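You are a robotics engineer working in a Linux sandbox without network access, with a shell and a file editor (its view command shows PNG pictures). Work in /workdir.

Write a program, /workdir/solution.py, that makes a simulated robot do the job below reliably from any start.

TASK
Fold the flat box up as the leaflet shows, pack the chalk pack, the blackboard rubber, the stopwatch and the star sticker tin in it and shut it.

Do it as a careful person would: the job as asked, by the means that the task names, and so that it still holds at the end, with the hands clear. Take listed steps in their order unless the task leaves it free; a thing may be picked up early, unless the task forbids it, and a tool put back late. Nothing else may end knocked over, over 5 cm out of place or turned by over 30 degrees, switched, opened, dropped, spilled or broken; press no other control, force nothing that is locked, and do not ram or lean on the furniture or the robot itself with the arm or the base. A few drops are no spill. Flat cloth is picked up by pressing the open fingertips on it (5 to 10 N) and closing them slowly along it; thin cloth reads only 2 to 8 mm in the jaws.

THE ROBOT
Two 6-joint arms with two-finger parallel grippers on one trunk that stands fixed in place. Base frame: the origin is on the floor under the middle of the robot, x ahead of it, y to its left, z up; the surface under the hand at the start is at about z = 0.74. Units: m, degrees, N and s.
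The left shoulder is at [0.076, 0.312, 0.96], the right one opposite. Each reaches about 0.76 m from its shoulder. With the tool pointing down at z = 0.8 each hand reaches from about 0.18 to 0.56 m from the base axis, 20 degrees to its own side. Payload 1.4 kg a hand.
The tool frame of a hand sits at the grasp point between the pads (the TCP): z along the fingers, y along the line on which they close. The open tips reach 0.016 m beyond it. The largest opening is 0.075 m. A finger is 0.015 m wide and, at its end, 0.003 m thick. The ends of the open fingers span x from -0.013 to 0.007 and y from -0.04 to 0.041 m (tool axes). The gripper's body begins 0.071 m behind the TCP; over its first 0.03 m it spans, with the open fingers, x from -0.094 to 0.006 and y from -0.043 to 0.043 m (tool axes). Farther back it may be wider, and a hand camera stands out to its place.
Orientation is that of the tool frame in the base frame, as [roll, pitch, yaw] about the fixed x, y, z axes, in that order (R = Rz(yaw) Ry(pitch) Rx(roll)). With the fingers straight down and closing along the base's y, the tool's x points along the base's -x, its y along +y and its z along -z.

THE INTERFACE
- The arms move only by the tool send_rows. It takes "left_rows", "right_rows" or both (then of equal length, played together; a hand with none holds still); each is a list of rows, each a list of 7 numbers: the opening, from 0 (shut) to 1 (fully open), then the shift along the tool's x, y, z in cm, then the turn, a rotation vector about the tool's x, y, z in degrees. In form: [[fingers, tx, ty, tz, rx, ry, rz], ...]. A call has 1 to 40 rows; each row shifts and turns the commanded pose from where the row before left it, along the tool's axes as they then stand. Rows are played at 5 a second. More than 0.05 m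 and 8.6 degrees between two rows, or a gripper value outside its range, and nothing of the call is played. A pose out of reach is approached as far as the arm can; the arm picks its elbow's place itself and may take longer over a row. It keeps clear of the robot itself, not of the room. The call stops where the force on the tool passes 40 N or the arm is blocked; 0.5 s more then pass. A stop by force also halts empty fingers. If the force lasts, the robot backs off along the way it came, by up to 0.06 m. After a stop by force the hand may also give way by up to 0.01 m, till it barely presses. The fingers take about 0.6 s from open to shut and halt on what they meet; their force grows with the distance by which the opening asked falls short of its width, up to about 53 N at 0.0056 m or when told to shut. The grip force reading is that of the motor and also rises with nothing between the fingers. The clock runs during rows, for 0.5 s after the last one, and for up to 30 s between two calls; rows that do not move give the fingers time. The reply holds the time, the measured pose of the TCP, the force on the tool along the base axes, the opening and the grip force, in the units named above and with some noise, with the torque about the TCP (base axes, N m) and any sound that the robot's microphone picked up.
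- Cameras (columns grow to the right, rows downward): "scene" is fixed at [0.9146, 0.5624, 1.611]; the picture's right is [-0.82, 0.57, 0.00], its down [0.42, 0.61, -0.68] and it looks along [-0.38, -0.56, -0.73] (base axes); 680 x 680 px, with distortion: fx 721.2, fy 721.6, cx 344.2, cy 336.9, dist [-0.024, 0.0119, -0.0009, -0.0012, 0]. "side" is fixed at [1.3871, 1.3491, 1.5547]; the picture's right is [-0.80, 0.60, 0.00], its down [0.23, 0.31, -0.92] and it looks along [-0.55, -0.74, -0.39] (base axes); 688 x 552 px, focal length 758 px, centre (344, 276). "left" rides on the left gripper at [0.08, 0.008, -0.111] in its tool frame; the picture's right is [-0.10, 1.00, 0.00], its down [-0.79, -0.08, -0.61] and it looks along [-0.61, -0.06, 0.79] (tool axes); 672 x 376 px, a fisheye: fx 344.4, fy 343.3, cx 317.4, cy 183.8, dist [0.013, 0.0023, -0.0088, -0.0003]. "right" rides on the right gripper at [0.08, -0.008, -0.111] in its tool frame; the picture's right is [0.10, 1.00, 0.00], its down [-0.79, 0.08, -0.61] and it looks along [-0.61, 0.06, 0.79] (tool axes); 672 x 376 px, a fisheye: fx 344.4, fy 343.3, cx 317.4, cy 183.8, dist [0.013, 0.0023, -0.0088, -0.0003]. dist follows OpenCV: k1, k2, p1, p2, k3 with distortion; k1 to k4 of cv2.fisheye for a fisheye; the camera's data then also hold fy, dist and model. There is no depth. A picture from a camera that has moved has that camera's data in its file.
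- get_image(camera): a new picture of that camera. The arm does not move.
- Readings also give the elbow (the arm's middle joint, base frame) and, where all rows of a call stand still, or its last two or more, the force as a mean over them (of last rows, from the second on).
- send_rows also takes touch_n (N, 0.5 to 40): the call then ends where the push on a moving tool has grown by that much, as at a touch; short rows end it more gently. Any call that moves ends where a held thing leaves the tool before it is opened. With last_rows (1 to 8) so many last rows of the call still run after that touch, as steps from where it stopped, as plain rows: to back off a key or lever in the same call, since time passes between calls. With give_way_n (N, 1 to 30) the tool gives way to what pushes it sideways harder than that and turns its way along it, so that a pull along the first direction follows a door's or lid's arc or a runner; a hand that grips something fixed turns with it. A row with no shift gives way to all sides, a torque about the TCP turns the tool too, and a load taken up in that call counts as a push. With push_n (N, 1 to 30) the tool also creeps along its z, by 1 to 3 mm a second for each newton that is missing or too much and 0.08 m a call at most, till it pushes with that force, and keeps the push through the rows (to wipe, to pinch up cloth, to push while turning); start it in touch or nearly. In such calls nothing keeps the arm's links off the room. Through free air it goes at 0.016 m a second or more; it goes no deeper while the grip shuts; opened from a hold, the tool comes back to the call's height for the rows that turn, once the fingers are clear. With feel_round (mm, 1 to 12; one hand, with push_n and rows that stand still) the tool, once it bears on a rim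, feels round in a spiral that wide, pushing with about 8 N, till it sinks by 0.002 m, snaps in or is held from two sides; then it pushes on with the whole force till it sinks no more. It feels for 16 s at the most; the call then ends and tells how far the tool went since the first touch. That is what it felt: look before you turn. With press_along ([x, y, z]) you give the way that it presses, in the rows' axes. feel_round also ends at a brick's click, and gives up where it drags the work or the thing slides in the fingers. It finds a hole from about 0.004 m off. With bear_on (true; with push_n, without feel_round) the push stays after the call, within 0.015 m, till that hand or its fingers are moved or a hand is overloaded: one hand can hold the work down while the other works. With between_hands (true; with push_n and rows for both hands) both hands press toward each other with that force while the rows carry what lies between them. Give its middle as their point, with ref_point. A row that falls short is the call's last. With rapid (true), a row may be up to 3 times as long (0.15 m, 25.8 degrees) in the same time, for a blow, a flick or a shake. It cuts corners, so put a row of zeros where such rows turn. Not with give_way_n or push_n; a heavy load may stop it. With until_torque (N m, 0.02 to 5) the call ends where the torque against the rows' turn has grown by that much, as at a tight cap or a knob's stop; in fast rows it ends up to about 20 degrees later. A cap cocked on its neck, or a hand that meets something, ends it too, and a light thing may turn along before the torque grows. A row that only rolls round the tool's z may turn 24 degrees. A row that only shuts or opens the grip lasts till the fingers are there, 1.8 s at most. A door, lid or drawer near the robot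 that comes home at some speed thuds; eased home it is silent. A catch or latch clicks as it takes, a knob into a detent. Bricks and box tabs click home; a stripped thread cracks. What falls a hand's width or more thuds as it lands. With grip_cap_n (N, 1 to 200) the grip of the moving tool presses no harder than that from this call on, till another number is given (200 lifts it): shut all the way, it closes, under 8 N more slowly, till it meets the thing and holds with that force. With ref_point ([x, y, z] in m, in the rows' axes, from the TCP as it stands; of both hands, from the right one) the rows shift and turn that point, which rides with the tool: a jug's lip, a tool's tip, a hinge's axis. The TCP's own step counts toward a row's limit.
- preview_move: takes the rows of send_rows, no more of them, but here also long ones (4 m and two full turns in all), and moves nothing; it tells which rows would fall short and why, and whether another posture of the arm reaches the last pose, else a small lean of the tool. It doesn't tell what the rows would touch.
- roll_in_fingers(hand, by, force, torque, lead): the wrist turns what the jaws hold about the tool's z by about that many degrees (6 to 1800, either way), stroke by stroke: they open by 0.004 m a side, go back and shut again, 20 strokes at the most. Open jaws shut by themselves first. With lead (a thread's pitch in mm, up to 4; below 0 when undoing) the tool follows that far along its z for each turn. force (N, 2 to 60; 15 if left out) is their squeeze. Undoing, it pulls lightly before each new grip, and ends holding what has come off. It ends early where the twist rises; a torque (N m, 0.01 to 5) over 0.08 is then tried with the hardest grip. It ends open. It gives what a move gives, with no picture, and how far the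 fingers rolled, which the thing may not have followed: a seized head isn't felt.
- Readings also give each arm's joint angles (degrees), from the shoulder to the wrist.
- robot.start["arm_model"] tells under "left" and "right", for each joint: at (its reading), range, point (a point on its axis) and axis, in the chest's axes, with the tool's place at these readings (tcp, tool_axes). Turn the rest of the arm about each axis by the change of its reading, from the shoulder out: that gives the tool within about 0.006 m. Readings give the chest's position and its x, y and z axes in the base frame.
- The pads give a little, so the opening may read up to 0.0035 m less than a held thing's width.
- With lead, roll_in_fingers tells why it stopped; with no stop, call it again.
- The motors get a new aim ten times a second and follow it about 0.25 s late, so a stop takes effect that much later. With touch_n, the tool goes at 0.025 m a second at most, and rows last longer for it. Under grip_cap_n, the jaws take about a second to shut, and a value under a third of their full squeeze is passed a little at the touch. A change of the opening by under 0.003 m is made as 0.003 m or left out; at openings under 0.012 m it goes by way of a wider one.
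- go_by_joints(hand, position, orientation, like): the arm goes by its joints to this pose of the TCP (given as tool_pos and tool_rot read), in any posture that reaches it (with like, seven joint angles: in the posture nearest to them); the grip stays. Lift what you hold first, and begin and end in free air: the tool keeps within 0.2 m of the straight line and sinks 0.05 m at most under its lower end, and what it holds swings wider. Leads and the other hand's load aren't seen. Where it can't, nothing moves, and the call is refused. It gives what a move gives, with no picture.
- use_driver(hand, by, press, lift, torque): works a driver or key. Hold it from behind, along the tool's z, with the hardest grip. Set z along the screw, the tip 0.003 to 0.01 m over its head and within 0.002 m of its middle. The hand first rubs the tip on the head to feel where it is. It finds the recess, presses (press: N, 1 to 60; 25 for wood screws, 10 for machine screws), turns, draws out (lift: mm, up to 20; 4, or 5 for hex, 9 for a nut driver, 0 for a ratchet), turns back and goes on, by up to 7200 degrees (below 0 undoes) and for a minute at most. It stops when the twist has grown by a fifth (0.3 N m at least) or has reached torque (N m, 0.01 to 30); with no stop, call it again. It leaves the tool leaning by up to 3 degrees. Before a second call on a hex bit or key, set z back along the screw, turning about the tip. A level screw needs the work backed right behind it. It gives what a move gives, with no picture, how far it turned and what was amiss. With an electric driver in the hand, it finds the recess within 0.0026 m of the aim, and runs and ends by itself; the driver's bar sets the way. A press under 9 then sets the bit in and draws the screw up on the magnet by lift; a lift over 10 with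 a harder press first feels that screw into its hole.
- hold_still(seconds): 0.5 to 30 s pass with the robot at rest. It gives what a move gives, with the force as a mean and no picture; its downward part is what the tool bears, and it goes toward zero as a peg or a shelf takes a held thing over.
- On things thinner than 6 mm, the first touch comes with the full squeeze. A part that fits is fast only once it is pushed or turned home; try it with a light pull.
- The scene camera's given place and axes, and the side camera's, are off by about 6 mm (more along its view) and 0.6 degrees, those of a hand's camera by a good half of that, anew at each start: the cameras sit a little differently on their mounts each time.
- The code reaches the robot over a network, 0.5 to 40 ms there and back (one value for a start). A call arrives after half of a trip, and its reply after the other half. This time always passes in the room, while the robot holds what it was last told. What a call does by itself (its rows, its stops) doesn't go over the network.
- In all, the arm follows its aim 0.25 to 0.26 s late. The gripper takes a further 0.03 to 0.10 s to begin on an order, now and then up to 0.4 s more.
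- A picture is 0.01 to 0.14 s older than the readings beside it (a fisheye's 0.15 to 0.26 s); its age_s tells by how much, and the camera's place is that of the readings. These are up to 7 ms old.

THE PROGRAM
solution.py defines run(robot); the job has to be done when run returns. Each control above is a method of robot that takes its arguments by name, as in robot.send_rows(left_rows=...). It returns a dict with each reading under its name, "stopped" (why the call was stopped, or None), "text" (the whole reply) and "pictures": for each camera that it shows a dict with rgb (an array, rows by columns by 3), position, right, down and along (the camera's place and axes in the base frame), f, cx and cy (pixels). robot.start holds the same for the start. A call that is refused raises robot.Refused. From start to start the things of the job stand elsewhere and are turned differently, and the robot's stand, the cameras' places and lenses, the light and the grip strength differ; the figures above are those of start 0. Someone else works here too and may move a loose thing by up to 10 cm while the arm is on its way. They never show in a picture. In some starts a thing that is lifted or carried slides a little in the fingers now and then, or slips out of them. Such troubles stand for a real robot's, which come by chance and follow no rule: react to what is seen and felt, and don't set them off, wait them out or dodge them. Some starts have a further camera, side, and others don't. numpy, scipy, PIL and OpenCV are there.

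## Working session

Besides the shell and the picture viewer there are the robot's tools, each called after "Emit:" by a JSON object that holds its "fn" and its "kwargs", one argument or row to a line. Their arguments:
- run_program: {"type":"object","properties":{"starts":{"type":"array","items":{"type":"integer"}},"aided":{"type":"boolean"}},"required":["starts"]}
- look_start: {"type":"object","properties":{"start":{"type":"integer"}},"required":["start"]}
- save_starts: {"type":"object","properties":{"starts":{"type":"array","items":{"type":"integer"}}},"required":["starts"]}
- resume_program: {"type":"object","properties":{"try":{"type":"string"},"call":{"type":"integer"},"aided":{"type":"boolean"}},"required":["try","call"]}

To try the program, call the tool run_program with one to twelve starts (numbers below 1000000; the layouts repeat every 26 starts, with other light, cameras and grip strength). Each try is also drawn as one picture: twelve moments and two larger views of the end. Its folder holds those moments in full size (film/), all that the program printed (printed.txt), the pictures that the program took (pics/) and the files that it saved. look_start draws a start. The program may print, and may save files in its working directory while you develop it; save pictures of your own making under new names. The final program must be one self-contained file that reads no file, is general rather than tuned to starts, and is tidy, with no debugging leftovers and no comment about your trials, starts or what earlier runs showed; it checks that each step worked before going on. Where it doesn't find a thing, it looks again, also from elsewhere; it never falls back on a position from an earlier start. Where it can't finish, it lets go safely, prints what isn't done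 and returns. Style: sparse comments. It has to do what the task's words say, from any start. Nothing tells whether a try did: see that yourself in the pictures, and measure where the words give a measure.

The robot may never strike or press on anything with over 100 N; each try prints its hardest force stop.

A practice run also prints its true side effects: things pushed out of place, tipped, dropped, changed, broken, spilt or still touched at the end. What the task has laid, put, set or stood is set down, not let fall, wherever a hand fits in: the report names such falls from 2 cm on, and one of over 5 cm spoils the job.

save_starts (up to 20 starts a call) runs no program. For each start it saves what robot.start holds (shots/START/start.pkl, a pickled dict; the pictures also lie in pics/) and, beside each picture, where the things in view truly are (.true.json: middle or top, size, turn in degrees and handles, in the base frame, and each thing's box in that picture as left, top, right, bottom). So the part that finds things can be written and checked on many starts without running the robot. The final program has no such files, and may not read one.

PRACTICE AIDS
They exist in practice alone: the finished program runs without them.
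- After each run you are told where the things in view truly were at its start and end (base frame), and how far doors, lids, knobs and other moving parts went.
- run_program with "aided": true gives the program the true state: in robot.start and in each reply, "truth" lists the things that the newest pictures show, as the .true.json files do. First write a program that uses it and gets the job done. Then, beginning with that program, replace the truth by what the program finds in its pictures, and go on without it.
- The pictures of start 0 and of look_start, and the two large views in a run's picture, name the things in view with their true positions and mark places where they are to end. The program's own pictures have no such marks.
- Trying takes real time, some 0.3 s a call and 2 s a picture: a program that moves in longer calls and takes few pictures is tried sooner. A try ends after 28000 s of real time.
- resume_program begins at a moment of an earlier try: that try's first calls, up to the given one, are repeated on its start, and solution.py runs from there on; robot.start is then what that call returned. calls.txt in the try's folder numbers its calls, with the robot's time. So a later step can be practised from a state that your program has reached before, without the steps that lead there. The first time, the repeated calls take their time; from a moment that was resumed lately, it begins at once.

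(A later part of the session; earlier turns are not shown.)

```bash
cd /workdir && cat fold.py
```

```text
# ---------------------------------------------------------------- handling the box

FRONT = ('front', 'top', 'inner', 'left front ear', 'right front ear')
SIDES_PLACE, EARS_PLACE, FRONT_PLACE = (0.39, -0.15, -129), (0.385, -0.12, -151), (0.39, -0.135, -143)
LOCKED = dict.fromkeys(FRONT + ('left side', 'right side'), (90, 0))
SPRUNG = {**LOCKED, 'front': (60, 15), 'inner': (40, 15), 'left front ear': (83, 8), 'right front ear': (83, 8)}
UNLOCKED = {**SPRUNG, 'front': (30, 15), 'inner': (0, 0)}
SET = 0.59  # share of its sharpest fold that a crease keeps after half a minute


def hand_of(name):
    return -1 if 'left' in name else 1


def swing(box):
    return box.angles['back'] + box.angles['lid']


def rising(degrees, out=X):
    """The way along a flap that has risen so far, and the normal of its inner face."""
    c, s = heading(degrees)[:2]
    return out * c + Z * s, Z * c - out * s


def tray_gap(tray, points):
    """How far the points keep from the tray and from what may stand on it."""
    return tray.distance(points).min(-1) - 0.02 * (tray.distance(points * [1, 1, 0] + TABLE * Z).min(-1) == 0)


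def bear(arm, spot):
    """Touch lightly first, so that the force acts from where the fingertip really is."""
    light = slack(spot).but(force=-5 * Z)
    arm.move(slack(spot).but(0.012 * Z), slack(spot), light, step=0.012, persist=1)
    here = arm.tip(spot.at)
    if here[2] > spot.p[2] + 0.02:
        raise Again('the fingertip has met something else')
    arm.move(light.but(p=here), spot.but(p=here))
    arm.busy = True


def lift_off(arm, height=0.07):
    aim, arm.busy = slack(arm.aim), False
    return [aim, aim.but(0.012 * Z), aim.but(height * Z)]


def take(arm, grip, press=0):
    arm.move(grip, step=0.012, grip_cap_n=200)
    arm.settle(0.007)
    arm.move(*widths(grip, *np.linspace(0.7 * grip.width / MM, 0, 4), 0), grip.but(width=0, force=-press * Z))
    arm.busy = True
    if arm.width < 0.0012:
        raise Again('the fingers are empty')


def let_go(arm, width=30, distance=0.055):
    aim, arm.busy = slack(arm.aim), False
    arm.move(aim, *widths(aim, 0.4 * width, 0.8 * width, width, width), backed(aim, distance, width=width * MM), persist=1)


class Handler(Station):
    def whims(self, count):
        """Some noise for a choice, so that a step that has failed is tried in another way."""
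        return self.chance.normal(0, 0.002 * min(self.goes['setback'], 3), count)

    def holder(self, arm, worker, spots, boxes, force):
        """The best way for a shut hand to press one of the spots while the other arm is at work, and its room."""
        leans = [(0, 0), *product((15, 30, 42), range(0, 360, 45))]
        turns = np.array([attitude(camera, *lean) for camera in range(0, 360, 30) for lean in leans])
        aims = [Aim(p, R, 0, -force * Z) for p in self.box.point([(*spot, 3) for spot in spots])
                for R in turns[inverse(arm.side, p - turns @ TIP, turns)[1] > 0] if self.table.support(p) > 0.008]
        if not aims:
            return None, -1
        room = margins(arm, [[aim] for aim in aims], self.around, worker)
        order = np.argsort([0.0003 * lean_of(aim) for aim in aims] - np.minimum(room, 0.025))[:400]
        aims = [aims[i] for i in order]
        room = margins(arm, [[aim, slack(aim).but(HOVER)] for aim in aims], boxes + self.around, worker)
        best = np.argmax(np.minimum(room, 0.025) - [0.0003 * lean_of(aim) for aim in aims])
        return aims[best], room[best]

    def teamwork(self, options, find_holder, most=3):
        """From options (arm, path, cost, details), the one that leaves most room with a holding hand beside it."""
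        room = np.zeros(len(options))
        for arm in self.arms:
            own = [i for i, option in enumerate(options) if option[0] is arm]
            if own:
                room[own] = np.minimum(margins(arm, [options[i][1] for i in own], self.around), 0.02)
        best, costs = (-np.inf, None), [option[2] for option in options] + self.whims(len(options))
        for i in np.argsort(costs - room)[:most]:
            (arm, path, _, details), cost = options[i], costs[i]
            if room[i] - cost > best[0]:
                hold, hold_room = find_holder(self.other(arm), Sweep(arm, path), path[-1].p)
                self.note(arm.name, room[i], hold_room, cost)
                best = max(best, (min(room[i], hold_room) - cost, (min(room[i], hold_room), arm, details, hold)), key=lambda b: b[0])
        return best[1]

    def front_grips(self):
        return [self.box.aim((x, -83, 24), attitude(camera, lean, 0), 36)
                for x, camera, lean in product(range(-75, 76, 25), (0, 180), (-45, -35, -20, 0, 20, 35, 45))]

    def front_holder(self, arm, worker, boxes=()):
        grips = self.front_grips()
        room = margins(arm, [[grip, backed(grip, 0.05)] for grip in grips], self.around, worker)
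        sweep = Sweep(arm, grips)
        own = np.min([sweep.gap_from(self.box, PALM)] + [sweep.gap_from(box, skip=FRONT) for box in [self.box, *boxes]], 0)
        room = np.minimum(room, np.where(own < 0.006, own - 0.02, own + 0.01))
        best = np.argmax(np.minimum(room, 0.025) - [1e-4 * lean_of(grip) for grip in grips])
        return grips[best], room[best]

    def clearance(self, box, origins):
        """Room for the box at each origin: off the tray and the leaflet, clear of the robot, and on the table."""
        moves = origins[:, None] - box.origin
        rim = edge_points(box)[::2] + moves
        spots = product((-75, 75), (-55, 55)) if box.angles['inner'] > 80 else product((-90, 110), (-95, 80))
        room = [tray_gap(self.tray, rim) - 0.012, self.table.distance(rim).min(1) - 0.015, rim[..., 0].min(1) - 0.165,
                self.table.support(box.point([(*spot, 0) for spot in spots]) + moves).min(1)]
        if self.kept_free:
            room.append(self.kept_free.distance(edge_points(box, ['base']) + moves).min(1))
        return np.min(room, 0)

    def drawback(self, box, origins, place):
        """What speaks against the box at each origin, reckoned like a lack of room."""
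        lack = np.maximum(0.008 - self.clearance(box, origins), 0)
        astray = np.linalg.norm(origins[:, :2] - place[:2], axis=1)
        return 0.002 * ((astray / 0.03) ** 2 + (wrap(box.yaw - place[2]) / 9) ** 2 + (lack / 0.003) ** 2)

    def room_at(self, box, step):
        here, self.box = self.box, box
        room = next(step())
        self.box = here
        return min(room, 0.01) + 2 * min(room, 0)

    def better_place(self, step, place, snags):
        """Where, near the place that suits the step, the box should go first, if anywhere."""
        origins = table_grid(np.array(place[:2]) - [0.1, 0.16], (21, 27), 0.01).reshape(-1, 3)
        boxes = [self.box.at(origins[0], place[2] + change) for change in range(-30, 31, 3)]
        costs = np.array([self.drawback(box, origins, place) for box in boxes]) + 0.004
        luck = np.argsort(costs.ravel() - 0.005 * self.chance.gumbel(size=costs.size))
        best = self.room_at(self.box, step) - self.drawback(self.box, self.box.origin[None], place)[0] - 0.003 * snags, None
        for k, i in zip(*np.unravel_index([costs.argmin(), *luck[:30]], costs.shape)):
            box = self.box.at(origins[i], boxes[k].yaw)
            step_size = np.hypot(np.linalg.norm(box.origin - self.box.origin) / 0.014, wrap(box.yaw - self.box.yaw) / 5)
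            if 0.01 - costs[k, i] > best[0] + 0.002 and step_size > 1:
                best = max(best, (self.room_at(box, step) - costs[k, i], box), key=lambda b: b[0])
        return best[1]

    def drag(self, goal):
        """Slide the flat blank a stretch toward the goal under both hands' fingertips."""
        box = self.box
        share = min(1, 0.1 / np.linalg.norm(goal.origin - box.origin), 15 / max(abs(wrap(goal.yaw - box.yaw)), 1))
        stages = [between(box, goal, share * t / 0.8) for t in np.linspace(0, 1, 9)]
        options = {arm: [] for arm in self.arms}
        spots = [*product((-70, 0, 70), (-160, -110, -50, 10, 60, 110, 170, 230)), *product((-125, 125), (-110, 0, 110, 230))]
        for arm, spot in product(self.arms, spots):
            points = np.array([stage.point((*spot, 3)) for stage in stages])
            if self.table.support(points).min() > 0.015:
                pull = 3.5 * unit(points[-1] - points[0]) - 10 * Z
                turns = [natural(arm, points[4], lean, twist) for lean, twist in product((0, 15, 30, 42), (-70, 0, 70))]
                paths = [[Aim(p, R, 0, pull) for p in points] for R in turns]
                room = margins(arm, [path[::4] + [slack(path[0]).but(HOVER)] for path in paths], self.around)
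                score = np.minimum(room, 0.02) - [0.0003 * lean_of(path[0]) for path in paths] + self.whims(len(paths))
                options[arm] += [(score[i], paths[i], Sweep(arm, paths[i][::8])) for i in np.argsort(-score)[:2] if room[i] > 0]

        def merit(pair):
            (ours, left, sweep), (theirs, right, other) = pair
            middle = (left[0].p + right[0].p) / 2 - box.point((0, 70, 0))
            spread = min(np.linalg.norm(left[0].p - right[0].p), 0.35) - np.linalg.norm(middle)
            return min(ours, theirs, sweep.gap_to(other).min() - 0.01) + 0.04 * spread

        pair = max(product(*options.values()), key=merit, default=None)
        if not pair:
            raise Again('no room for the arms')
        paths = {arm: path for arm, (_, path, _) in zip(self.arms, pair)}
        self.approach({arm: slack(path[0]).but(HOVER) for arm, path in paths.items()})
        for arm, path in paths.items():
            bear(arm, path[0].but(force=-10 * Z))
        self.box = between(box, goal, share)
        self.bot.move({arm: [aim.but(arm.aim.p - path[0].p) for aim in path] for arm, path in paths.items()}, step=0.008)
        self.bot.move({arm: lift_off(arm) for arm in self.arms})

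    def wall_grips(self):
        if self.box.angles['inner'] > 80:
            return self.front_grips()
        grips = []
        for name in ('left side', 'right side'):
            s = hand_of(name)
            for y, flip, lean in product((-25, 0, 25), (-1, 1), (-30, -15, 0, 15, 30)):
                R = turn(Z, lean) @ np.column_stack([s * flip * Y, -flip * Z, -s * X])
                if self.box.angles[name] > 25:
                    grips.append(self.box.aim((s * 128, y, MID), R, 40, name=name))
        return grips

    def haul(self, arm, goal):
        """Take the box, held by a wall, as far toward the goal as the arm has room."""
        grip = slack(arm.aim)
        stages = [between(self.box, goal, t) for t in np.linspace(0, 1, 9)]
        path = [carried(grip, self.box, stage).but(0.004 * Z) for stage in stages]
        room = margins(arm, [[aim] for aim in path], self.around, Sweep(self.other(arm), [self.other(arm).aim]))
        end = max(np.cumprod(room > min(room[0], 0.003) - 0.003).sum() - 1, 0)
        self.box = stages[end]
        arm.move(*path[:end + 1], path[end].but(-0.004 * Z), path[end].but(-0.004 * Z, force=-6 * Z))

    def carry(self, goal):
        stages = [between(self.box, goal, t) for t in np.linspace(0, 1, 5)]
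        grips, best = self.wall_grips(), (-np.inf, None, None)
        skip = FRONT if self.box.angles['inner'] > 80 else family('left side') + family('right side')
        for arm in self.arms:
            room = margins(arm, [[aim] for grip in grips for aim in [backed(grip, 0.05)] + [carried(grip, self.box, stage) for stage in stages]],
                           self.around).reshape(len(grips), -1)
            sweep = Sweep(arm, grips)
            room[:, 0] = np.min([room[:, 0], sweep.gap_from(self.box, skip=skip) - 0.004, sweep.gap_from(self.box, PALM) - 0.004], 0)
            score = np.clip(np.minimum.accumulate(room, 1), -0.005, 0.012).sum(1) - [2e-4 * lean_of(grip) for grip in grips]
            best = max(best, (score.max(), arm, grips[score.argmax()]), key=lambda b: b[0])
        _, arm, grip = best
        self.approach({arm: backed(grip, 0.05), self.other(arm): parking(self.other(arm))[0]})
        side = 'left side' if self.box.local(grip.p)[0] < 0 else 'right side'
        self.expect({} if skip is FRONT else {side: (self.box.angles[side], 25)})
        take(arm, grip)
        self.expect({})
        self.haul(arm, goal)
        let_go(arm)

    def free_hands(self):
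        """Let go of whatever the hands hold or press and draw them back, the upper one first."""
        for arm in sorted(self.arms, key=lambda arm: -arm.tip()[2]):
            arm.relax()
            if arm.busy or arm.tip()[2] < 0.89 or self.box.distance(arm.tip()) < 0.04:
                arm.aim = arm.aim.but(p=arm.tip(arm.aim.at), force=np.zeros(3))
                with suppress(Again):
                    let_go(arm, max(arm.width / MM + 12, arm.aim.width / MM), 0.045)
                with suppress(Again):
                    arm.move(Aim(arm.tip() + Z * np.clip(0.86 - arm.tip()[2], 0.02, 0.07), arm.aim.R, SPAN), persist=1)

    def achieve(self, what, step, done, place, tries=6):
        """Repeat a step till the pictures show it done. A step first yields the room that its plan leaves, then acts."""
        moves = snags = self.goes['setback'] = 0
        while not done(self.box.angles):
            if tries == 0:
                raise GiveUp(what)
            try:
                goal = moves < 7 and swing(self.box) < 120 and self.better_place(step, place, snags)
                if goal:
                    moves, snags = moves + 1, 0
                    (self.carry if self.wall_grips() else self.drag)(goal)
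                else:
                    tries -= 1
                    for room in step():
                        if room < -0.008:
                            raise Again('no room for the arms')
                    self.goes['setback'] += 1
            except Again as reason:
                self.note(reason)
                self.goes['setback'] += 1
                snags += 1
                self.free_hands()
            self.look()


# ---------------------------------------------------------------- sides, ears and front wall


class Folder(Handler):
    def lift_blank(self):
        """Pin the left side, get the blank up by its right edge, and so start both side creases."""
        box, push = self.box, 11 + 2 * (self.goes['lift'] % 3)

        def plan(camera, y):
            def outer(p, lean, force=(0, 0, 0), width=75):
                R = turn(Y, lean) @ attitude(camera)
                return box.aim(p, R, width, force, at=TIP + np.sign(R[0, 1]) * Y * width / 2 * MM)

            def rim(angle, radius=252.3, over=0):
                return np.array([-101.5, y, MID]) + np.array([radius, over]) @ rising(angle)

            def hooked(angle, width=75):
                lean, depth = np.interp(angle, [6, 58], [25, 32]), np.interp(angle, [6, 58], [24, 32])
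                return outer(rim(angle, over=-1.5) - depth * rising(90 - lean)[0], lean, width=width)

            butt = [outer((159, y, z), 3.5) for z in (60, 12, 4, 0)]
            butt += [outer((x, y, 0), 3.5, (-push * share, 0, -4)) for x, share in ((158, 0), (156, 0.2), (154, 0.4), (152, 0.7), (151, 1))]
            flick = [outer(rim(a, over=-1.5), 3.5 - min(0.7 * a, 23), np.array([-push, 1.5]) @ rising(a))
                     for a in (2, 6, 12, 19, 26, 33, 38)]
            flick += [outer(rim(38, 268), -17), outer(rim(27, 274), 0)]
            hook = [outer(p, 25) for p in ((175, y, 50), (170, y, 7), (140, y, 5))] + [hooked(a) for a in range(6, 59, 4)]
            hook += [hooked(58, width) for width in (65, 52, 39, 26, 13, 0, 0)]
            lower = []
            for tilt in np.linspace(58, 0, 13):
                flap = 58 + (58 - tilt) * 0.45
                p = rim(tilt, 203) + 17 * rising(flap)[0]
                lower.append(box.aim(p, turn(Y, 90 - flap) @ attitude(camera)))
            return butt, flick, hook, lower

        options = []
        for camera, y in product((90, -90), (-25, 0, 25, 50)):
            parts = plan(camera, y)
            path = [parts[0][0], parts[0][-1], parts[1][3], parts[1][6], *parts[2][1:16:4], parts[3][0], parts[3][-1]]
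            options.append((self.right, path, 5e-5 * abs(y - 25), parts))
        tilted = [box.folded({'left side': a}).resting_on('left side') for a in (30, 60)]

        def in_line(arm, worker, push):
            return self.holder(arm, worker, [(-124, box.local(push)[1] + y) for y in (-10, 5)], tilted, 22)

        room, _, parts, pin = self.teamwork(options, in_line)
        yield room
        butt, flick, hook, lower = parts
        started = box.angles['left side'] > 9
        self.approach({self.left: slack(pin).but(HOVER), self.right: hook[0] if started else butt[0]})
        bear(self.left, pin)
        self.expect({'left side': (27, 16), 'right side': (42, 22)})
        self.goes['lift'] += 1
        if not started:
            self.right.move(*butt, step=0.012)
            self.right.move(*flick, step=0.045, degrees=8)
        self.right.move(*hook)
        self.right.busy = True
        off = lift_off(self.left)
        self.left.move(*off[:2], off[1].but(box.R @ [-0.025, -0.04, 0.07]))
        self.right.move(*lower, lower[-1].but(force=-8 * Z))
        self.bot.wait(3)
        let_go(self.right, 36)

    def fold_side(self, name):
        """Push a side over almost flat and hold it there, so that it springs back to upright."""
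        box, s, start = self.box, hand_of(name), self.box.angles[name]
        low, press = max(start - 22, 15), 19 + 2 * self.goes[name]

        def plan(camera, y, tilt):
            def at(angle, force=0):
                lean = np.interp(angle, [30, 75, 110], [35, 10, 0])
                along, inward = rising(angle, s * X)
                finger = rising(max(angle, 90 - lean), s * X)
                depth, off = np.interp(angle, [90, 130], [13, 9]), np.interp(angle, [90, 120, 150], [5, 3.5, 2.5])
                p = np.array([s * 101.5, y, MID]) + 49.3 * along - np.array([depth, off]) @ finger
                return box.aim(p, turn(Y, s * lean) @ attitude(camera, tilt, -90), 0, force * inward)
            return at

        options = []
        for arm, camera, y, tilt in product(self.arms, (90, -90), (-45, 0, 45), (0, 12, 24)):
            at = plan(camera, y, tilt)
            path = [at(low).but(box.R @ X * s * 0.015 + 0.05 * Z), at(low), at(75, 3), at(110, 6), at(150, press)]
            options.append((arm, path, 1e-4 * abs(y) + 4e-4 * tilt, at))
        boxes = [box.folded({name: a}) for a in (start, 80, 120, 150)]

        def in_line(arm, worker, push):
            spots = [(-s * x, box.local(push)[1] + y) for x, y in product((25, 50, 75), (-25, 0, 25))]
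            return self.holder(arm, worker, spots, boxes, 22)

        room, arm, at, hold = self.teamwork(options, in_line, 5)
        yield room
        beside = at(low).but(box.R @ X * s * 0.015)
        self.approach({arm: beside.but(0.06 * Z), self.other(arm): slack(hold).but(HOVER)})
        bear(self.other(arm), hold)
        self.expect({name: (start, 35)})
        arm.move(beside)
        arm.settle()
        arm.move(*[at(a, np.interp(a, [start, 135], [0, 7])) for a in np.linspace(low, 135, 14)])
        self.goes[name] += 1
        ears = family(name)[1:]
        self.expect({name: (90, 20), **dict.fromkeys(ears, (-30, 20))}, {name: (35, 15), **dict.fromkeys(ears, (0, 0))})
        for force in np.linspace(10, press, 4):
            arm.move(at(150, force))
            self.bot.wait(1)
        self.bot.wait(30)
        beside = at(90).but(box.R @ X * s * 0.012)
        arm.move(*[at(a) for a in np.linspace(150, 90, 7)], beside, beside.but(0.05 * Z))
        self.other(arm).move(*lift_off(self.other(arm)))

    def fold_ear(self, name, top):
        """Take an ear by its faces from above and roll the wrist."""
        s, way, now = hand_of(name), 1 if 'back' in name else -1, self.box.angles[name]
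        box = self.box.folded({PANELS[name][0]: 92})

        def plan(flip, slant):
            R = turn(Z, s * way * slant) @ np.column_stack([flip * way * Y, np.cross(-s * X, flip * way * Y), -s * X])
            p = (s * 133, way * (126 if flip > 0 else 113 - 0.4 * min(slant, 0)), MID)
            return lambda angle, width=0: box.folded({name: angle}).aim(p, R, width, name=name)

        options = []
        grips = [(1, 0), (1, 14), (1, 24), (-1, 0), (-1, 14), (-1, -14)]
        for arm, (flip, slant), ahead, end in product(self.arms, grips, (0, 15, 30), (top, 110)):
            at, start = plan(flip, slant), now + ahead
            if start < end - 30 and (end == top or now < 45):
                path = [at(start, 68).but(0.04 * Z), at(start, 68)] + [at(a) for a in np.linspace(start, end, 5)]
                options.append((arm, path, 2e-4 * (ahead + abs(slant)) + 4e-4 * (top - end), (at, start, end)))
        spots = list(product((-65, 0, 65), (-165, -115, -45, 45, 112, 170, 240)))
        boxes = [box.folded({name: a}) for a in (0, 45, 90, 135)]
        room, arm, (at, start, end), hold = self.teamwork(options, lambda arm, worker, _: self.holder(arm, worker, spots, boxes, 11))
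        yield room
        self.approach({arm: at(start, 68).but(0.04 * Z), self.other(arm): slack(hold).but(HOVER)})
        bear(self.other(arm), hold)
        self.expect({name: (now, 30)})
        take(arm, at(start, 68))
        self.expect({name: (SET * end, 60)})
        arm.move(*[at(a) for a in np.linspace(start, end, 15)])
        self.bot.wait(25 * (end == top))
        arm.move(*[at(a) for a in np.linspace(end, SET * end, 9)])
        let_go(arm)
        self.other(arm).move(*lift_off(self.other(arm)))

    def start_front(self, tilt=52):
        """Pin the front wall and tip the box toward it by its right side, so that a finger gets under the wall later."""
        box, options = self.box, []
        for camera, lean, y in product((-90, 90), (0, 15, 25), (0, 20)):
            grip = box.aim((101.5, y, 26), attitude(camera, lean, 90), 40)
            path = [about(grip.but(width=0), box.point((0, -86.5, MID)), box.R @ X, a) for a in np.linspace(0, tilt, 11)]
            options.append((self.right, [grip.but(HOVER)] + path[::2], 2e-4 * (25 - lean), (grip, path)))
        spots = [(x, -116) for x in (-50, -20, 10)]
        boxes = [box.folded({'front': a}).resting_on('front') for a in (0, tilt)]
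        room, _, (grip, path), pin = self.teamwork(options, lambda arm, worker, _: self.holder(arm, worker, spots, boxes, 20))
        yield room
        self.approach({self.right: grip.but(HOVER), self.left: slack(pin).but(HOVER)})
        bear(self.left, pin)
        take(self.right, grip)
        self.expect({'front': (22, 12)})
        self.right.move(*path)
        self.bot.wait(3)
        self.right.move(*path[:3:-1])
        off = lift_off(self.left, 0.02)
        self.left.move(*off, off[-1].but(box.R @ [0, -0.04, 0.05]))
        self.right.move(*path[3::-1])
        let_go(self.right)

    def fold_front(self):
        """Raise the front wall, roll it over the ears between the open fingers, and pinch its tabs into their slots."""
        box, start = self.box, self.box.angles['front']

        def plan(camera, first_x, first_tilt):
            def finger(which, y, z, lean, width, force=(0, 0), x=-40, tilt=0):
                R = turn(X, lean) @ attitude(camera, tilt, 180)
                return box.aim((x, y, z), R, width, (0, *force), at=TIP + which * np.sign(R[1, 1]) * Y * width / 2 * MM)

            def raising(angle):
                lean = np.interp(angle, [50, 90], [28, 20])
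                along, inward = rising(angle, -Y)
                p = [0, -86.5, MID] + 104 * along - np.array([16, 4]) @ rising(max(angle, 90 - lean), -Y)
                x, tilt = np.interp(angle, [45, 90], [first_x, -40]), np.interp(angle, [45, 90], [first_tilt, 0])
                return finger(1, *p[1:], lean, np.interp(angle, [30, 70], [0, 62]), 3 * inward[1:], x, tilt)

            def rolling(angle):
                (c, s), (half_c, half_s) = heading(angle)[:2], heading(angle / 2)[:2]
                y, z = -86.5 + 6.8 * half_s + 36 * s - 4 * c, 50.6 + 6.8 * half_c + 36 * c + 2 * s
                lean, force = np.interp(angle, [90, 140, 180], [20, 6, 0]), np.interp(angle, [0, 30, 100, 180], [4, 7, 7, 0])
                width = (y + 89) / heading(lean)[0] + np.interp(angle, [60, 100], [25, 0]) if angle > 60 else 62
                return finger(1, y, z, lean, min(width, 62), (force * max(c, 0), -force * s))

            up = [raising(a) for a in range(15, 91, 5) if a > start - 25]
            down = [slack(up[0]).but(box.R @ [0, -0.025, z]) for z in (0.05, 0)]
            low = [finger(1, -62, 20, 0, 30)] + [finger(1, -60, z, 0, 32) for z in (12, 6)]
            return down, up, [rolling(a) for a in range(10, 151, 10)], low, lambda width, push=3: finger(-1, max(-88.5, -83.5 - width / 2), 6, 0, width, (0, -push))

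        options = []
        for camera in (0, 180):
            top_room = self.wall_top(plan(camera, 0, 0)[-1](0))[1]
            for x, tilt in product((-40, -60), (0, 15)):
                down, up, over, low, pinch = parts = plan(camera, x, tilt)
                path = down + [up[0], up[len(up) // 2], up[-1]] + over[::4] + low[-1:]
                options.append((self.left, path, 3e-4 * tilt - 2 * min(top_room, 0.01), (parts, top_room)))
        spots = list(product((-30, 0, 30, 65), (0, 25, 50)))
        room, arm, (parts, top_room), hold = self.teamwork(options, lambda arm, worker, _: self.holder(arm, worker, spots, [box], 20))
        yield min(room, top_room)
        down, up, over, low, pinch = parts
        self.approach({arm: down[0], self.right: slack(hold).but(HOVER)})
        bear(self.right, hold)
        arm.move(*down)
        self.goes['front'] += 1
        clicks = self.bot.clicks
        self.expect(SPRUNG, UNLOCKED)
        arm.follow(*up, stride=3, degrees=8, persist=2)
        arm.follow(*over, degrees=8, persist=2)
        arm.relax()
        arm.move(*low, step=0.005, persist=2)
        for width in (21, 18, 18, 18):
            if box.local(arm.tip())[2] > 9:
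                arm.move(*[pinch(width)] * 3, *[pinch(width + 11, 7)] * 4, persist=3)
        arm.move(*[pinch(width) for width in (21, 21, 16, 16, 12, 12)], persist=3)
        self.seat_tabs(pinch, lambda: self.bot.clicks >= clicks + 2)
        arm.aim = Aim(arm.tip(), arm.aim.R)
        let_go(arm, 66, 0.08)
        self.right.move(*lift_off(self.right, 0.04 if self.right.aim.p[2] > TABLE + 0.03 else 0.08))

    def seat_tabs(self, pinch, clicked):
        """Pinch the double wall flat; if its tabs don't click in, press on its top and loosen the pinch."""
        left, right = self.arms
        left.busy = True
        self.expect(LOCKED, SPRUNG, UNLOCKED)
        for force in (0, 18, 24, 29, 33):
            for _ in range(4):
                left.move(*[pinch(0)] * 5, persist=3)
                if left.width < 0.0105:
                    break
                left.move(*[pinch(left.width / MM + 5, 6)] * 3, persist=3)
            if left.width < 0.005:
                raise Again('the front wall is not between the fingers')
            if force == 18:
                right.move(*lift_off(right, 0.085))
                self.box = self.box.at(self.box.point((0, self.box.local(left.tip())[1] + 84.5, 0)), self.box.yaw)
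                (beside, above, top), _ = self.wall_top(left.aim)
                self.go({right: beside})
                right.move(above)
                right.settle()
                bear(right, top.but(force=-8 * Z))
            if force:
                if self.box.local(right.tip())[2] < 35:
                    raise Again('the fingertip has slid off the front wall')
                with suppress(Short):
                    right.move(right.aim.but(force=-force * Z), persist=2)
            if not clicked():
                left.move(*[pinch(12.5)] * 5, persist=3)
            if clicked():
                break

    def wall_top(self, pinch):
        """The right hand's best way to the top of the front wall that the left hand pinches, and its room."""
        choices = list(product((90, 270), range(-45, 46, 15), (6, 12, 18, 24), (0, -25, 25)))
        tops = [self.box.aim((82, -83, 53), attitude(camera + skew, *lean), 0, -28 * Z) for camera, skew, *lean in choices]
        ways = [[slack(top).but(self.box.R @ [0.025, 0, 0.04]), slack(top).but(0.02 * Z), top] for top in tops]
        gap = Sweep(self.right, sum(ways, [])).gap_to(Sweep(self.left, [pinch])).reshape(len(ways), -1).min(1)
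        room = np.minimum(margins(self.right, ways) + 0.006, gap)
        best = np.argmax(np.minimum(room, 0.016) - [1e-4 * (abs(skew) + abs(toward) + 2 * lean) for _, skew, lean, toward in choices])
        return ways[best], room[best]

    def walls(self):
        self.achieve('lifting the blank', self.lift_blank, lambda now: now['left side'] > 18 and now['right side'] > 25,
                     SIDES_PLACE)
        for name in ('right side', 'left side'):
            self.achieve(f'folding up the {name}', lambda: self.fold_side(name), lambda now: now[name] > 86.5, SIDES_PLACE)
        for end, top, enough in (('front', 140, 74), ('back', 153, 85)):
            for name in (f'right {end} ear', f'left {end} ear'):
                self.achieve(f'folding in the {name}', lambda: self.fold_ear(name, top), lambda now: now[name] > enough, EARS_PLACE)
        self.achieve('starting the front wall', self.start_front, lambda now: now['front'] > 15, FRONT_PLACE)
        self.achieve('locking the front wall', self.fold_front,
                     lambda now: now['inner'] > 62 and self.bot.clicks > 1 or now['inner'] > 86 and self.goes['front'] > 2, FRONT_PLACE)
        self.box = self.box.folded(dict.fromkeys(LOCKED, 90))
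```

```bash
cd /workdir && cat lid.py
```

```text
# ---------------------------------------------------------------- back wall and lid

BACK_PLACE = (0.388, -0.12, -124)
FLAP_PLACES = {'right wing': (0.37, -0.115, -128), 'tuck': (0.365, -0.09, -160), 'left wing': (0.362, -0.088, -82)}
LAST_PLACE = (0.355, -0.095, -113)
POISED, BENT, NEARLY_SHUT = 116, 130, 157  # angles of the lid from the table
WINGS_IN = {'back': (91, 0), 'left wing': (88, 0), 'right wing': (88, 0)}
SHUT = {**WINGS_IN, 'lid': (91, 0), 'tuck': (100, 0)}
AJAR = {**WINGS_IN, 'lid': (72, 8), 'tuck': (100, 0)}
OPEN = {'back': (52, 15), 'lid': (32, 15), 'tuck': (100, 10), 'left wing': (72, 8), 'right wing': (72, 8)}


def swung(box, angle, share=0.77):
    """The box with its lid at this angle from the table; the back wall takes a share of the change till it is upright."""
    back = min(90, box.angles['back'] + (angle - swing(box)) * share)
    return box.folded({'back': back, 'lid': angle - back})


def clear(arm, paths, stages, skip=()):
    """How far each path keeps the hand, its pads apart, from the box as it stands at each of its aims."""
    balls = Sweep(arm, [aim for path in paths for aim in path]).balls[:, ABOVE_PADS].reshape(len(paths), len(stages), -1, 3)
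    return np.min([(stage.distance(balls[:, i], skip) - RADII[ABOVE_PADS]).min(1) for i, stage in enumerate(stages)], 0)


def astride(box, first_lean, last_lean):
    """The right hand astride the lid's edge: one fingertip behind the lid, the other so far out and ahead of it."""
    def at(angle, out=52, ahead=30, force=(0, 0, 0)):
        lean, width = np.interp(angle, [60, 115], [first_lean, last_lean]), np.hypot(out, ahead) * MM
        R = box.R @ turn(Y, 12) @ turn(X, lean) @ attitude(180 + np.degrees(np.arctan2(out, ahead)))
        down = -box.R @ rising(max(angle, 90 + lean), Y)[0] * 0.056
        return Aim(swung(box, angle).point((68, 298.5, 0), 'lid') + down, R, width, box.R @ force, TIP + (0.007, width / 2, 0))
    return at


def on_left_wing(box, flip, out, lean):
    """The left hand's shut fingertips on the outer face of the left wing."""
    def at(angle, wing, force=0):
        z = box.R @ unit(np.r_[np.tan(np.radians([out, lean])), -1])
        x = unit(np.cross(box.R @ X, z)) * flip
        tip = swung(box, angle).folded({'left wing': wing}).point((-117, 250, -2.5), 'left wing')
        return Aim(tip, np.column_stack([x, np.cross(z, x), z]), 0, box.R @ X * force)
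    return at


class Lidder(Folder):
    def with_front_held(self, options, stages):
        return self.teamwork(options, lambda arm, worker, _: self.front_holder(arm, worker, stages))

    def raise_back(self):
        """Lift the box by its front to get a finger under a wing, and fold up the back wall with the lid."""
        box = self.box
        ups = [box.folded({'back': min(a, 90), 'lid': max(a - 90, 0)}) for a in np.linspace(min(swing(box) + 23, 50), 115, 9)]
        downs = [box.folded({'back': back, 'lid': 13}) for back in (90, 70, 50, 37)]

        def plan(y, lean, trail):
            def at(stage, force=0):
                z = box.R @ attitude(0, lean, np.interp(swing(stage), [65, 115], [0, trail]))[:, 2]
                _, along, inward = stage.frame('lid')[0].T
                across = unit(np.cross(along, z))
                tip = stage.point((138, y, 0), 'lid') + 0.04 * (z - max(z @ inward, 0) * inward)
                return Aim(tip, np.column_stack([np.cross(across, z), across, z]), SPAN, force * across, TIP - Y * SPAN / 2)

            up = [at(ups[0])] + [at(stage, 3) for stage in ups]
            down = [at(stage, force) for stage, force in zip(downs, (1.5, 1, 0, 0))]
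            return up[0].but(box.R @ X * 0.042), up, down + [backed(down[-1], 0.07)]

        options = []
        for y, lean, trail in product((210, 240), (48, 42), (0, 15, 30)):
            beside, up, down = parts = plan(y, lean, trail)
            gap = clear(self.right, [up[1:]], ups, ['right wing'])[0]
            options.append((self.right, [beside, *up[1::2], down[-1]], max(-gap, 0) + 4e-4 * (48 - lean) + 1e-4 * trail, parts))
        room, arm, (beside, up, down), grip = self.with_front_held(options, [ups[-2]])
        yield room
        self.approach({self.left: backed(grip, 0.05), arm: beside.but(0.05 * Z)})
        take(self.left, grip)
        arm.move(beside)
        held = slack(self.left.aim)
        self.left.move(about(held, box.point((0, -86.5, 0)), box.R @ X, 8).but(0.03 * Z))
        arm.move(up[0])
        self.expect({'back': (40, 25), 'lid': (12, 10)})
        self.left.move(held, held.but(force=-12 * Z))
        arm.move(*up)
        self.bot.wait(8)
        arm.move(*down)
        let_go(self.left)

    def fold_flap(self, name):
        """Take a wing or the tuck flap by its faces and bend it well over, swinging the lid where that makes room."""
        box, now, out = self.box, self.box.angles[name], PANELS[name][1]
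        arm = self.left if 'left' in name else self.right
        if name == 'tuck':
            spots, along, slants, swings = [(-20, 318), (20, 318)], X, range(30, 106, 15), (-20, 0, 20)
        else:
            spots, along, slants, swings = [(117 * out[0], y) for y in (225, 250)], Y, (40, 55, 70, 90), (0, 20, 40)
        grips = []
        for spot, slant, flip in product(spots, slants, (1, -1)):
            z = -heading(slant)[:2] @ [along, out]
            grips.append(((*spot, MID), np.column_stack([np.cross(flip * Z, z), flip * Z, z])))
        options = []
        for top, change in product((136, 128, 119), swings):
            stages = [swung(box, swing(box) + change * t, 0.7).folded({name: now + (top - now) * t}) for t in np.linspace(0, 1, 6)]
            stages.append(box.folded({name: SET * top}))
            paths = [[stage.aim(*grip, name=name) for stage in stages] for grip in grips]
            for grip, path, gap in zip(grips, paths, clear(arm, paths, stages, [name])):
                cost = 5e-5 * abs(change) + 4e-4 * (136 - top) + 2 * max(-0.001 - gap, 0)
                ends = [backed(path[i], 0.035, width=0.05) for i in (0, -1)]
                options.append((arm, path[::2] + path[5:6] + ends, cost, (grip, top, change)))
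        room, _, (grip, top, change), hold = self.with_front_held(options, [swung(box, swing(box) + max(swings))])
        yield room

        def at(angle, share):
            return swung(box, swing(box) + change * share, 0.7).folded({name: angle}).aim(*grip, name=name)

        first = at(now, 0).but(width=0.05)
        self.approach({arm: backed(first, 0.035), self.other(arm): backed(hold, 0.05)})
        take(self.other(arm), hold, 6)
        self.expect({name: (now, 20), 'back': (box.angles['back'], 8), 'lid': (box.angles['lid'], 6)})
        take(arm, first)
        self.expect({name: (SET * top, 45), 'back': (box.angles['back'], 8), 'lid': (box.angles['lid'], 6)})
        arm.move(*[at(now + (top - now) * t, t) for t in np.linspace(0, 1, 16)])
        self.bot.wait(20)
        arm.move(*[at(top * (SET + (1 - SET) * t), t) for t in np.linspace(1, 0, 7)])
        let_go(arm, 40, 0.035)
        let_go(self.other(arm))

    def crease_tuck(self):
        """Get astride the flap's crease and pinch the flap flat on the lid, so that it will pass the front wall."""
        box, start = self.box, swing(self.box)

        def plan(camera, x, top, slant):
            R = box.R @ turn(X, top - 90) @ attitude(camera, slant, 180)
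            behind = -np.sign(box.R @ rising(top, Y)[1] @ R[:, 1]) * Y

            def at(angle, depth, width=75):
                tip = swung(box, angle).point((x, 300, -1), 'lid') - box.R @ rising(max(angle, top), Y)[0] * depth * MM
                return Aim(tip, R, width * MM, at=TIP + behind * width * MM / 2)

            up = [backed(at(start - 4, 22), 0.06)] + [at(angle, 16) for angle in np.linspace(start - 4, top + 40, 7)]
            down = [at(top + more, depth, width) for more, depth, width in
                    ((40, 15, 62), (40, 15, 50), (40, 15, 38), (30, 18, 34), (18, 24, 30), (8, 31, 25), (0, 42, 19), (0, 48, 12))]
            away = [at(top, 46, 30), at(top, 44, 50), at(top - 4, 36), at(start, 20), at(start - 3, -20)]
            return up, down, away

        options = []
        for camera, x, top, slant in product((0, 180), (-40, 0, 40), (54, 61), (-15, 0, 15, 30)):
            up, down, away = parts = plan(camera, x, top, slant)
            options.append((self.right, up[:2] + up[3::2] + down[2::5] + away[-1:], 5e-4 * (top - 54) + 1e-4 * abs(slant), parts))
        room, arm, (up, down, away), hold = self.with_front_held(options, [swung(box, 99)])
        yield room
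        self.approach({arm: up[0], self.left: backed(hold, 0.05)})
        take(self.left, hold, 6)
        self.expect({'tuck': (100, 30), 'back': (41, 12), 'lid': (12, 12)})
        arm.move(*up, step=0.015, persist=1)
        arm.move(*down, step=0.006, persist=1)
        arm.move(*widths(down[-1].but(p=down[-1].tcp, at=(0, 0, 0)), 6, 0, 0, 0), grip_cap_n=200, persist=2)
        self.bot.wait(15)
        arm.move(*away, persist=2)
        let_go(self.left)

    def shut_lid(self):
        """Push the lid over with a fingertip while two others keep its wings in, and press it home."""
        box, left, right, start = self.box, self.left, self.right, swing(self.box)
        options = []
        for first_lean, last_lean in product((0, 12, 24), (0, 10)):
            push = astride(box, first_lean, last_lean)
            late = [push(POISED, 29, 34), push(NEARLY_SHUT, 29, 40), push(182, 52, 0, -20 * Z)]
            early = [push(start - 6).but(HOVER), push(start - 6), push(90), push(BENT)]
            room = min(margins(right, [late], self.around)[0], 0.02)
            options.append((right, early, 1e-4 * (first_lean + 2 * last_lean) - room, (push, late, room)))
        if start > BENT:
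            push, _, room = min(options, key=lambda option: option[2])[3]
            yield room
            self.approach({right: push(start - 10, 52, 0).but(0.03 * Z)})
            return self.press_home(push)
        held_room, _, (push, late, room), stop = self.teamwork(options, lambda arm, worker, _: self.backstop(arm, worker))
        wings = [on_left_wing(box, *choice) for choice in product((1, -1), (15, 25), (0, 15, 30))]
        paths = [[wing(POISED, 74).but(-0.035 * box.R @ X), wing(POISED, 92, 4), wing(NEARLY_SHUT, 92, 4)] for wing in wings]
        rooms = np.minimum(margins(left, paths, self.around, Sweep(right, late[:2])), 0.02)
        best = np.argmax(rooms - [1.5e-4 * lean_of(path[0]) for path in paths] + self.whims(len(paths)))
        yield min(held_room, room, rooms[best])
        self.approach({right: push(start - 6).but(HOVER), left: backed(stop, 0.04)})
        self.bot.move({left: [stop], right: [push(start - 6)]})
        self.expect(OPEN)
        try:
            self.bend_lid(push, start)
            self.go({left: paths[best][0]})
            self.swing_over(push, wings[best])
        except Again:
            self.draw_back(push)
            raise
        self.press_home(push)

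    def backstop(self, arm, worker):
        """Where shut fingertips before the front wall keep the box from sliding while the lid comes over, and their room."""
        stops = [self.box.aim((x, -95, 22), attitude(camera, lean, toward))
                 for x, camera, lean, toward in product((0, 30), range(0, 360, 30), (25, 35, 45), (-100, -125, -150))]
        room = margins(arm, [[stop, backed(stop, 0.04)] for stop in stops], self.around, worker)
        sweep = Sweep(arm, stops)
        room = np.min([room, sweep.gap_from(self.box, ABOVE_PADS) + 0.012]
                      + [sweep.gap_from(swung(self.box, a), skip=FRONT) - 0.004 for a in (110, 120, BENT)], 0)
        best = np.argmax(np.minimum(room, 0.02) - [1e-4 * lean_of(stop) for stop in stops])
        return stops[best], room[best]

    def lid_angle(self):
        """The lid's angle from the table, by the fingertip behind it."""
        _, y, z = self.box.local(self.right.tip(self.right.aim.at))
        return np.degrees(np.arctan2(z - 50, y - 88))

    def bend_lid(self, push, start):
        """Crease the lid while the box can't slide, so that it takes little force from then on."""
        self.right.busy = True
        self.right.move(*[push(a, force=a / 45 * rising(a, Y)[1]) for a in np.linspace(start, BENT, 8)], step=0.015)
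        self.bot.wait(8)
        self.right.move(push(POISED))
        self.box = swung(self.box, POISED)
        self.left.move(backed(self.left.aim, 0.04))

    def swing_over(self, push, wing):
        left, right, inward = self.left, self.right, -self.box.R @ X
        self.bot.move({right: [push(POISED, 40, 32)], left: [wing(POISED, 74)]})
        for a in range(POISED, 183, 7):
            ahead, force = np.interp(a, [POISED, NEARLY_SHUT], [32, 40]), 2 * rising(a, Y)[1] * (a > POISED) - 3.5 * X - Z
            self.bot.move({right: [push(a, 29, ahead, force)], left: [wing(min(a, self.lid_angle() + 7, NEARLY_SHUT), 95, 4.5)]}, persist=2)
            if self.lid_angle() > NEARLY_SHUT - 5:
                self.bot.move({right: [push(NEARLY_SHUT + 3, 40, 36, -3 * Z), push(NEARLY_SHUT + 5, 52, 0, -4 * Z)],
                               left: [slack(left.aim).but(0.03 * inward), slack(left.aim).but(0.06 * inward + 0.02 * Z)]}, persist=2)
                return
        raise Again('the lid jams')

    def draw_back(self, push):
        """Let the lid swing open against the fingertip."""
        self.left.move(slack(self.left.aim).but(self.box.R @ [-0.025, -0.01, 0.01]), persist=1)
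        self.right.move(*[push(a) for a in np.linspace(min(self.lid_angle(), NEARLY_SHUT), 45, 8)], push(45).but(HOVER), persist=1)
        self.right.busy = False
        self.expect(OPEN)

    def press_home(self, push):
        self.expect(SHUT, AJAR, OPEN)
        for a, weight in ((166, 5), (171, 8), (176, 12), (182, 20)):
            self.right.move(push(a, 52, 0, -weight * Z), step=0.004, persist=1)
        self.bot.wait(15)
        self.seated = self.right.tip(self.right.aim.at)[2] < TABLE + 0.05
        self.right.move(*lift_off(self.right))

    def lid_flaps(self):
        self.achieve('folding up the back wall', self.raise_back, lambda now: now['back'] + now['lid'] > 42, BACK_PLACE)
        for name, place in FLAP_PLACES.items():
            self.achieve(f'folding in the {name}', lambda: self.fold_flap(name), lambda now: now[name] > 63, place)
            if name == 'tuck':
                self.achieve('creasing the tuck', self.crease_tuck, lambda now: now['tuck'] > 97, place)

    def close(self):
        self.seated = False
        self.achieve('shutting the lid', self.shut_lid, lambda now: self.seated and now['back'] + now['lid'] > 176.5, LAST_PLACE)
```

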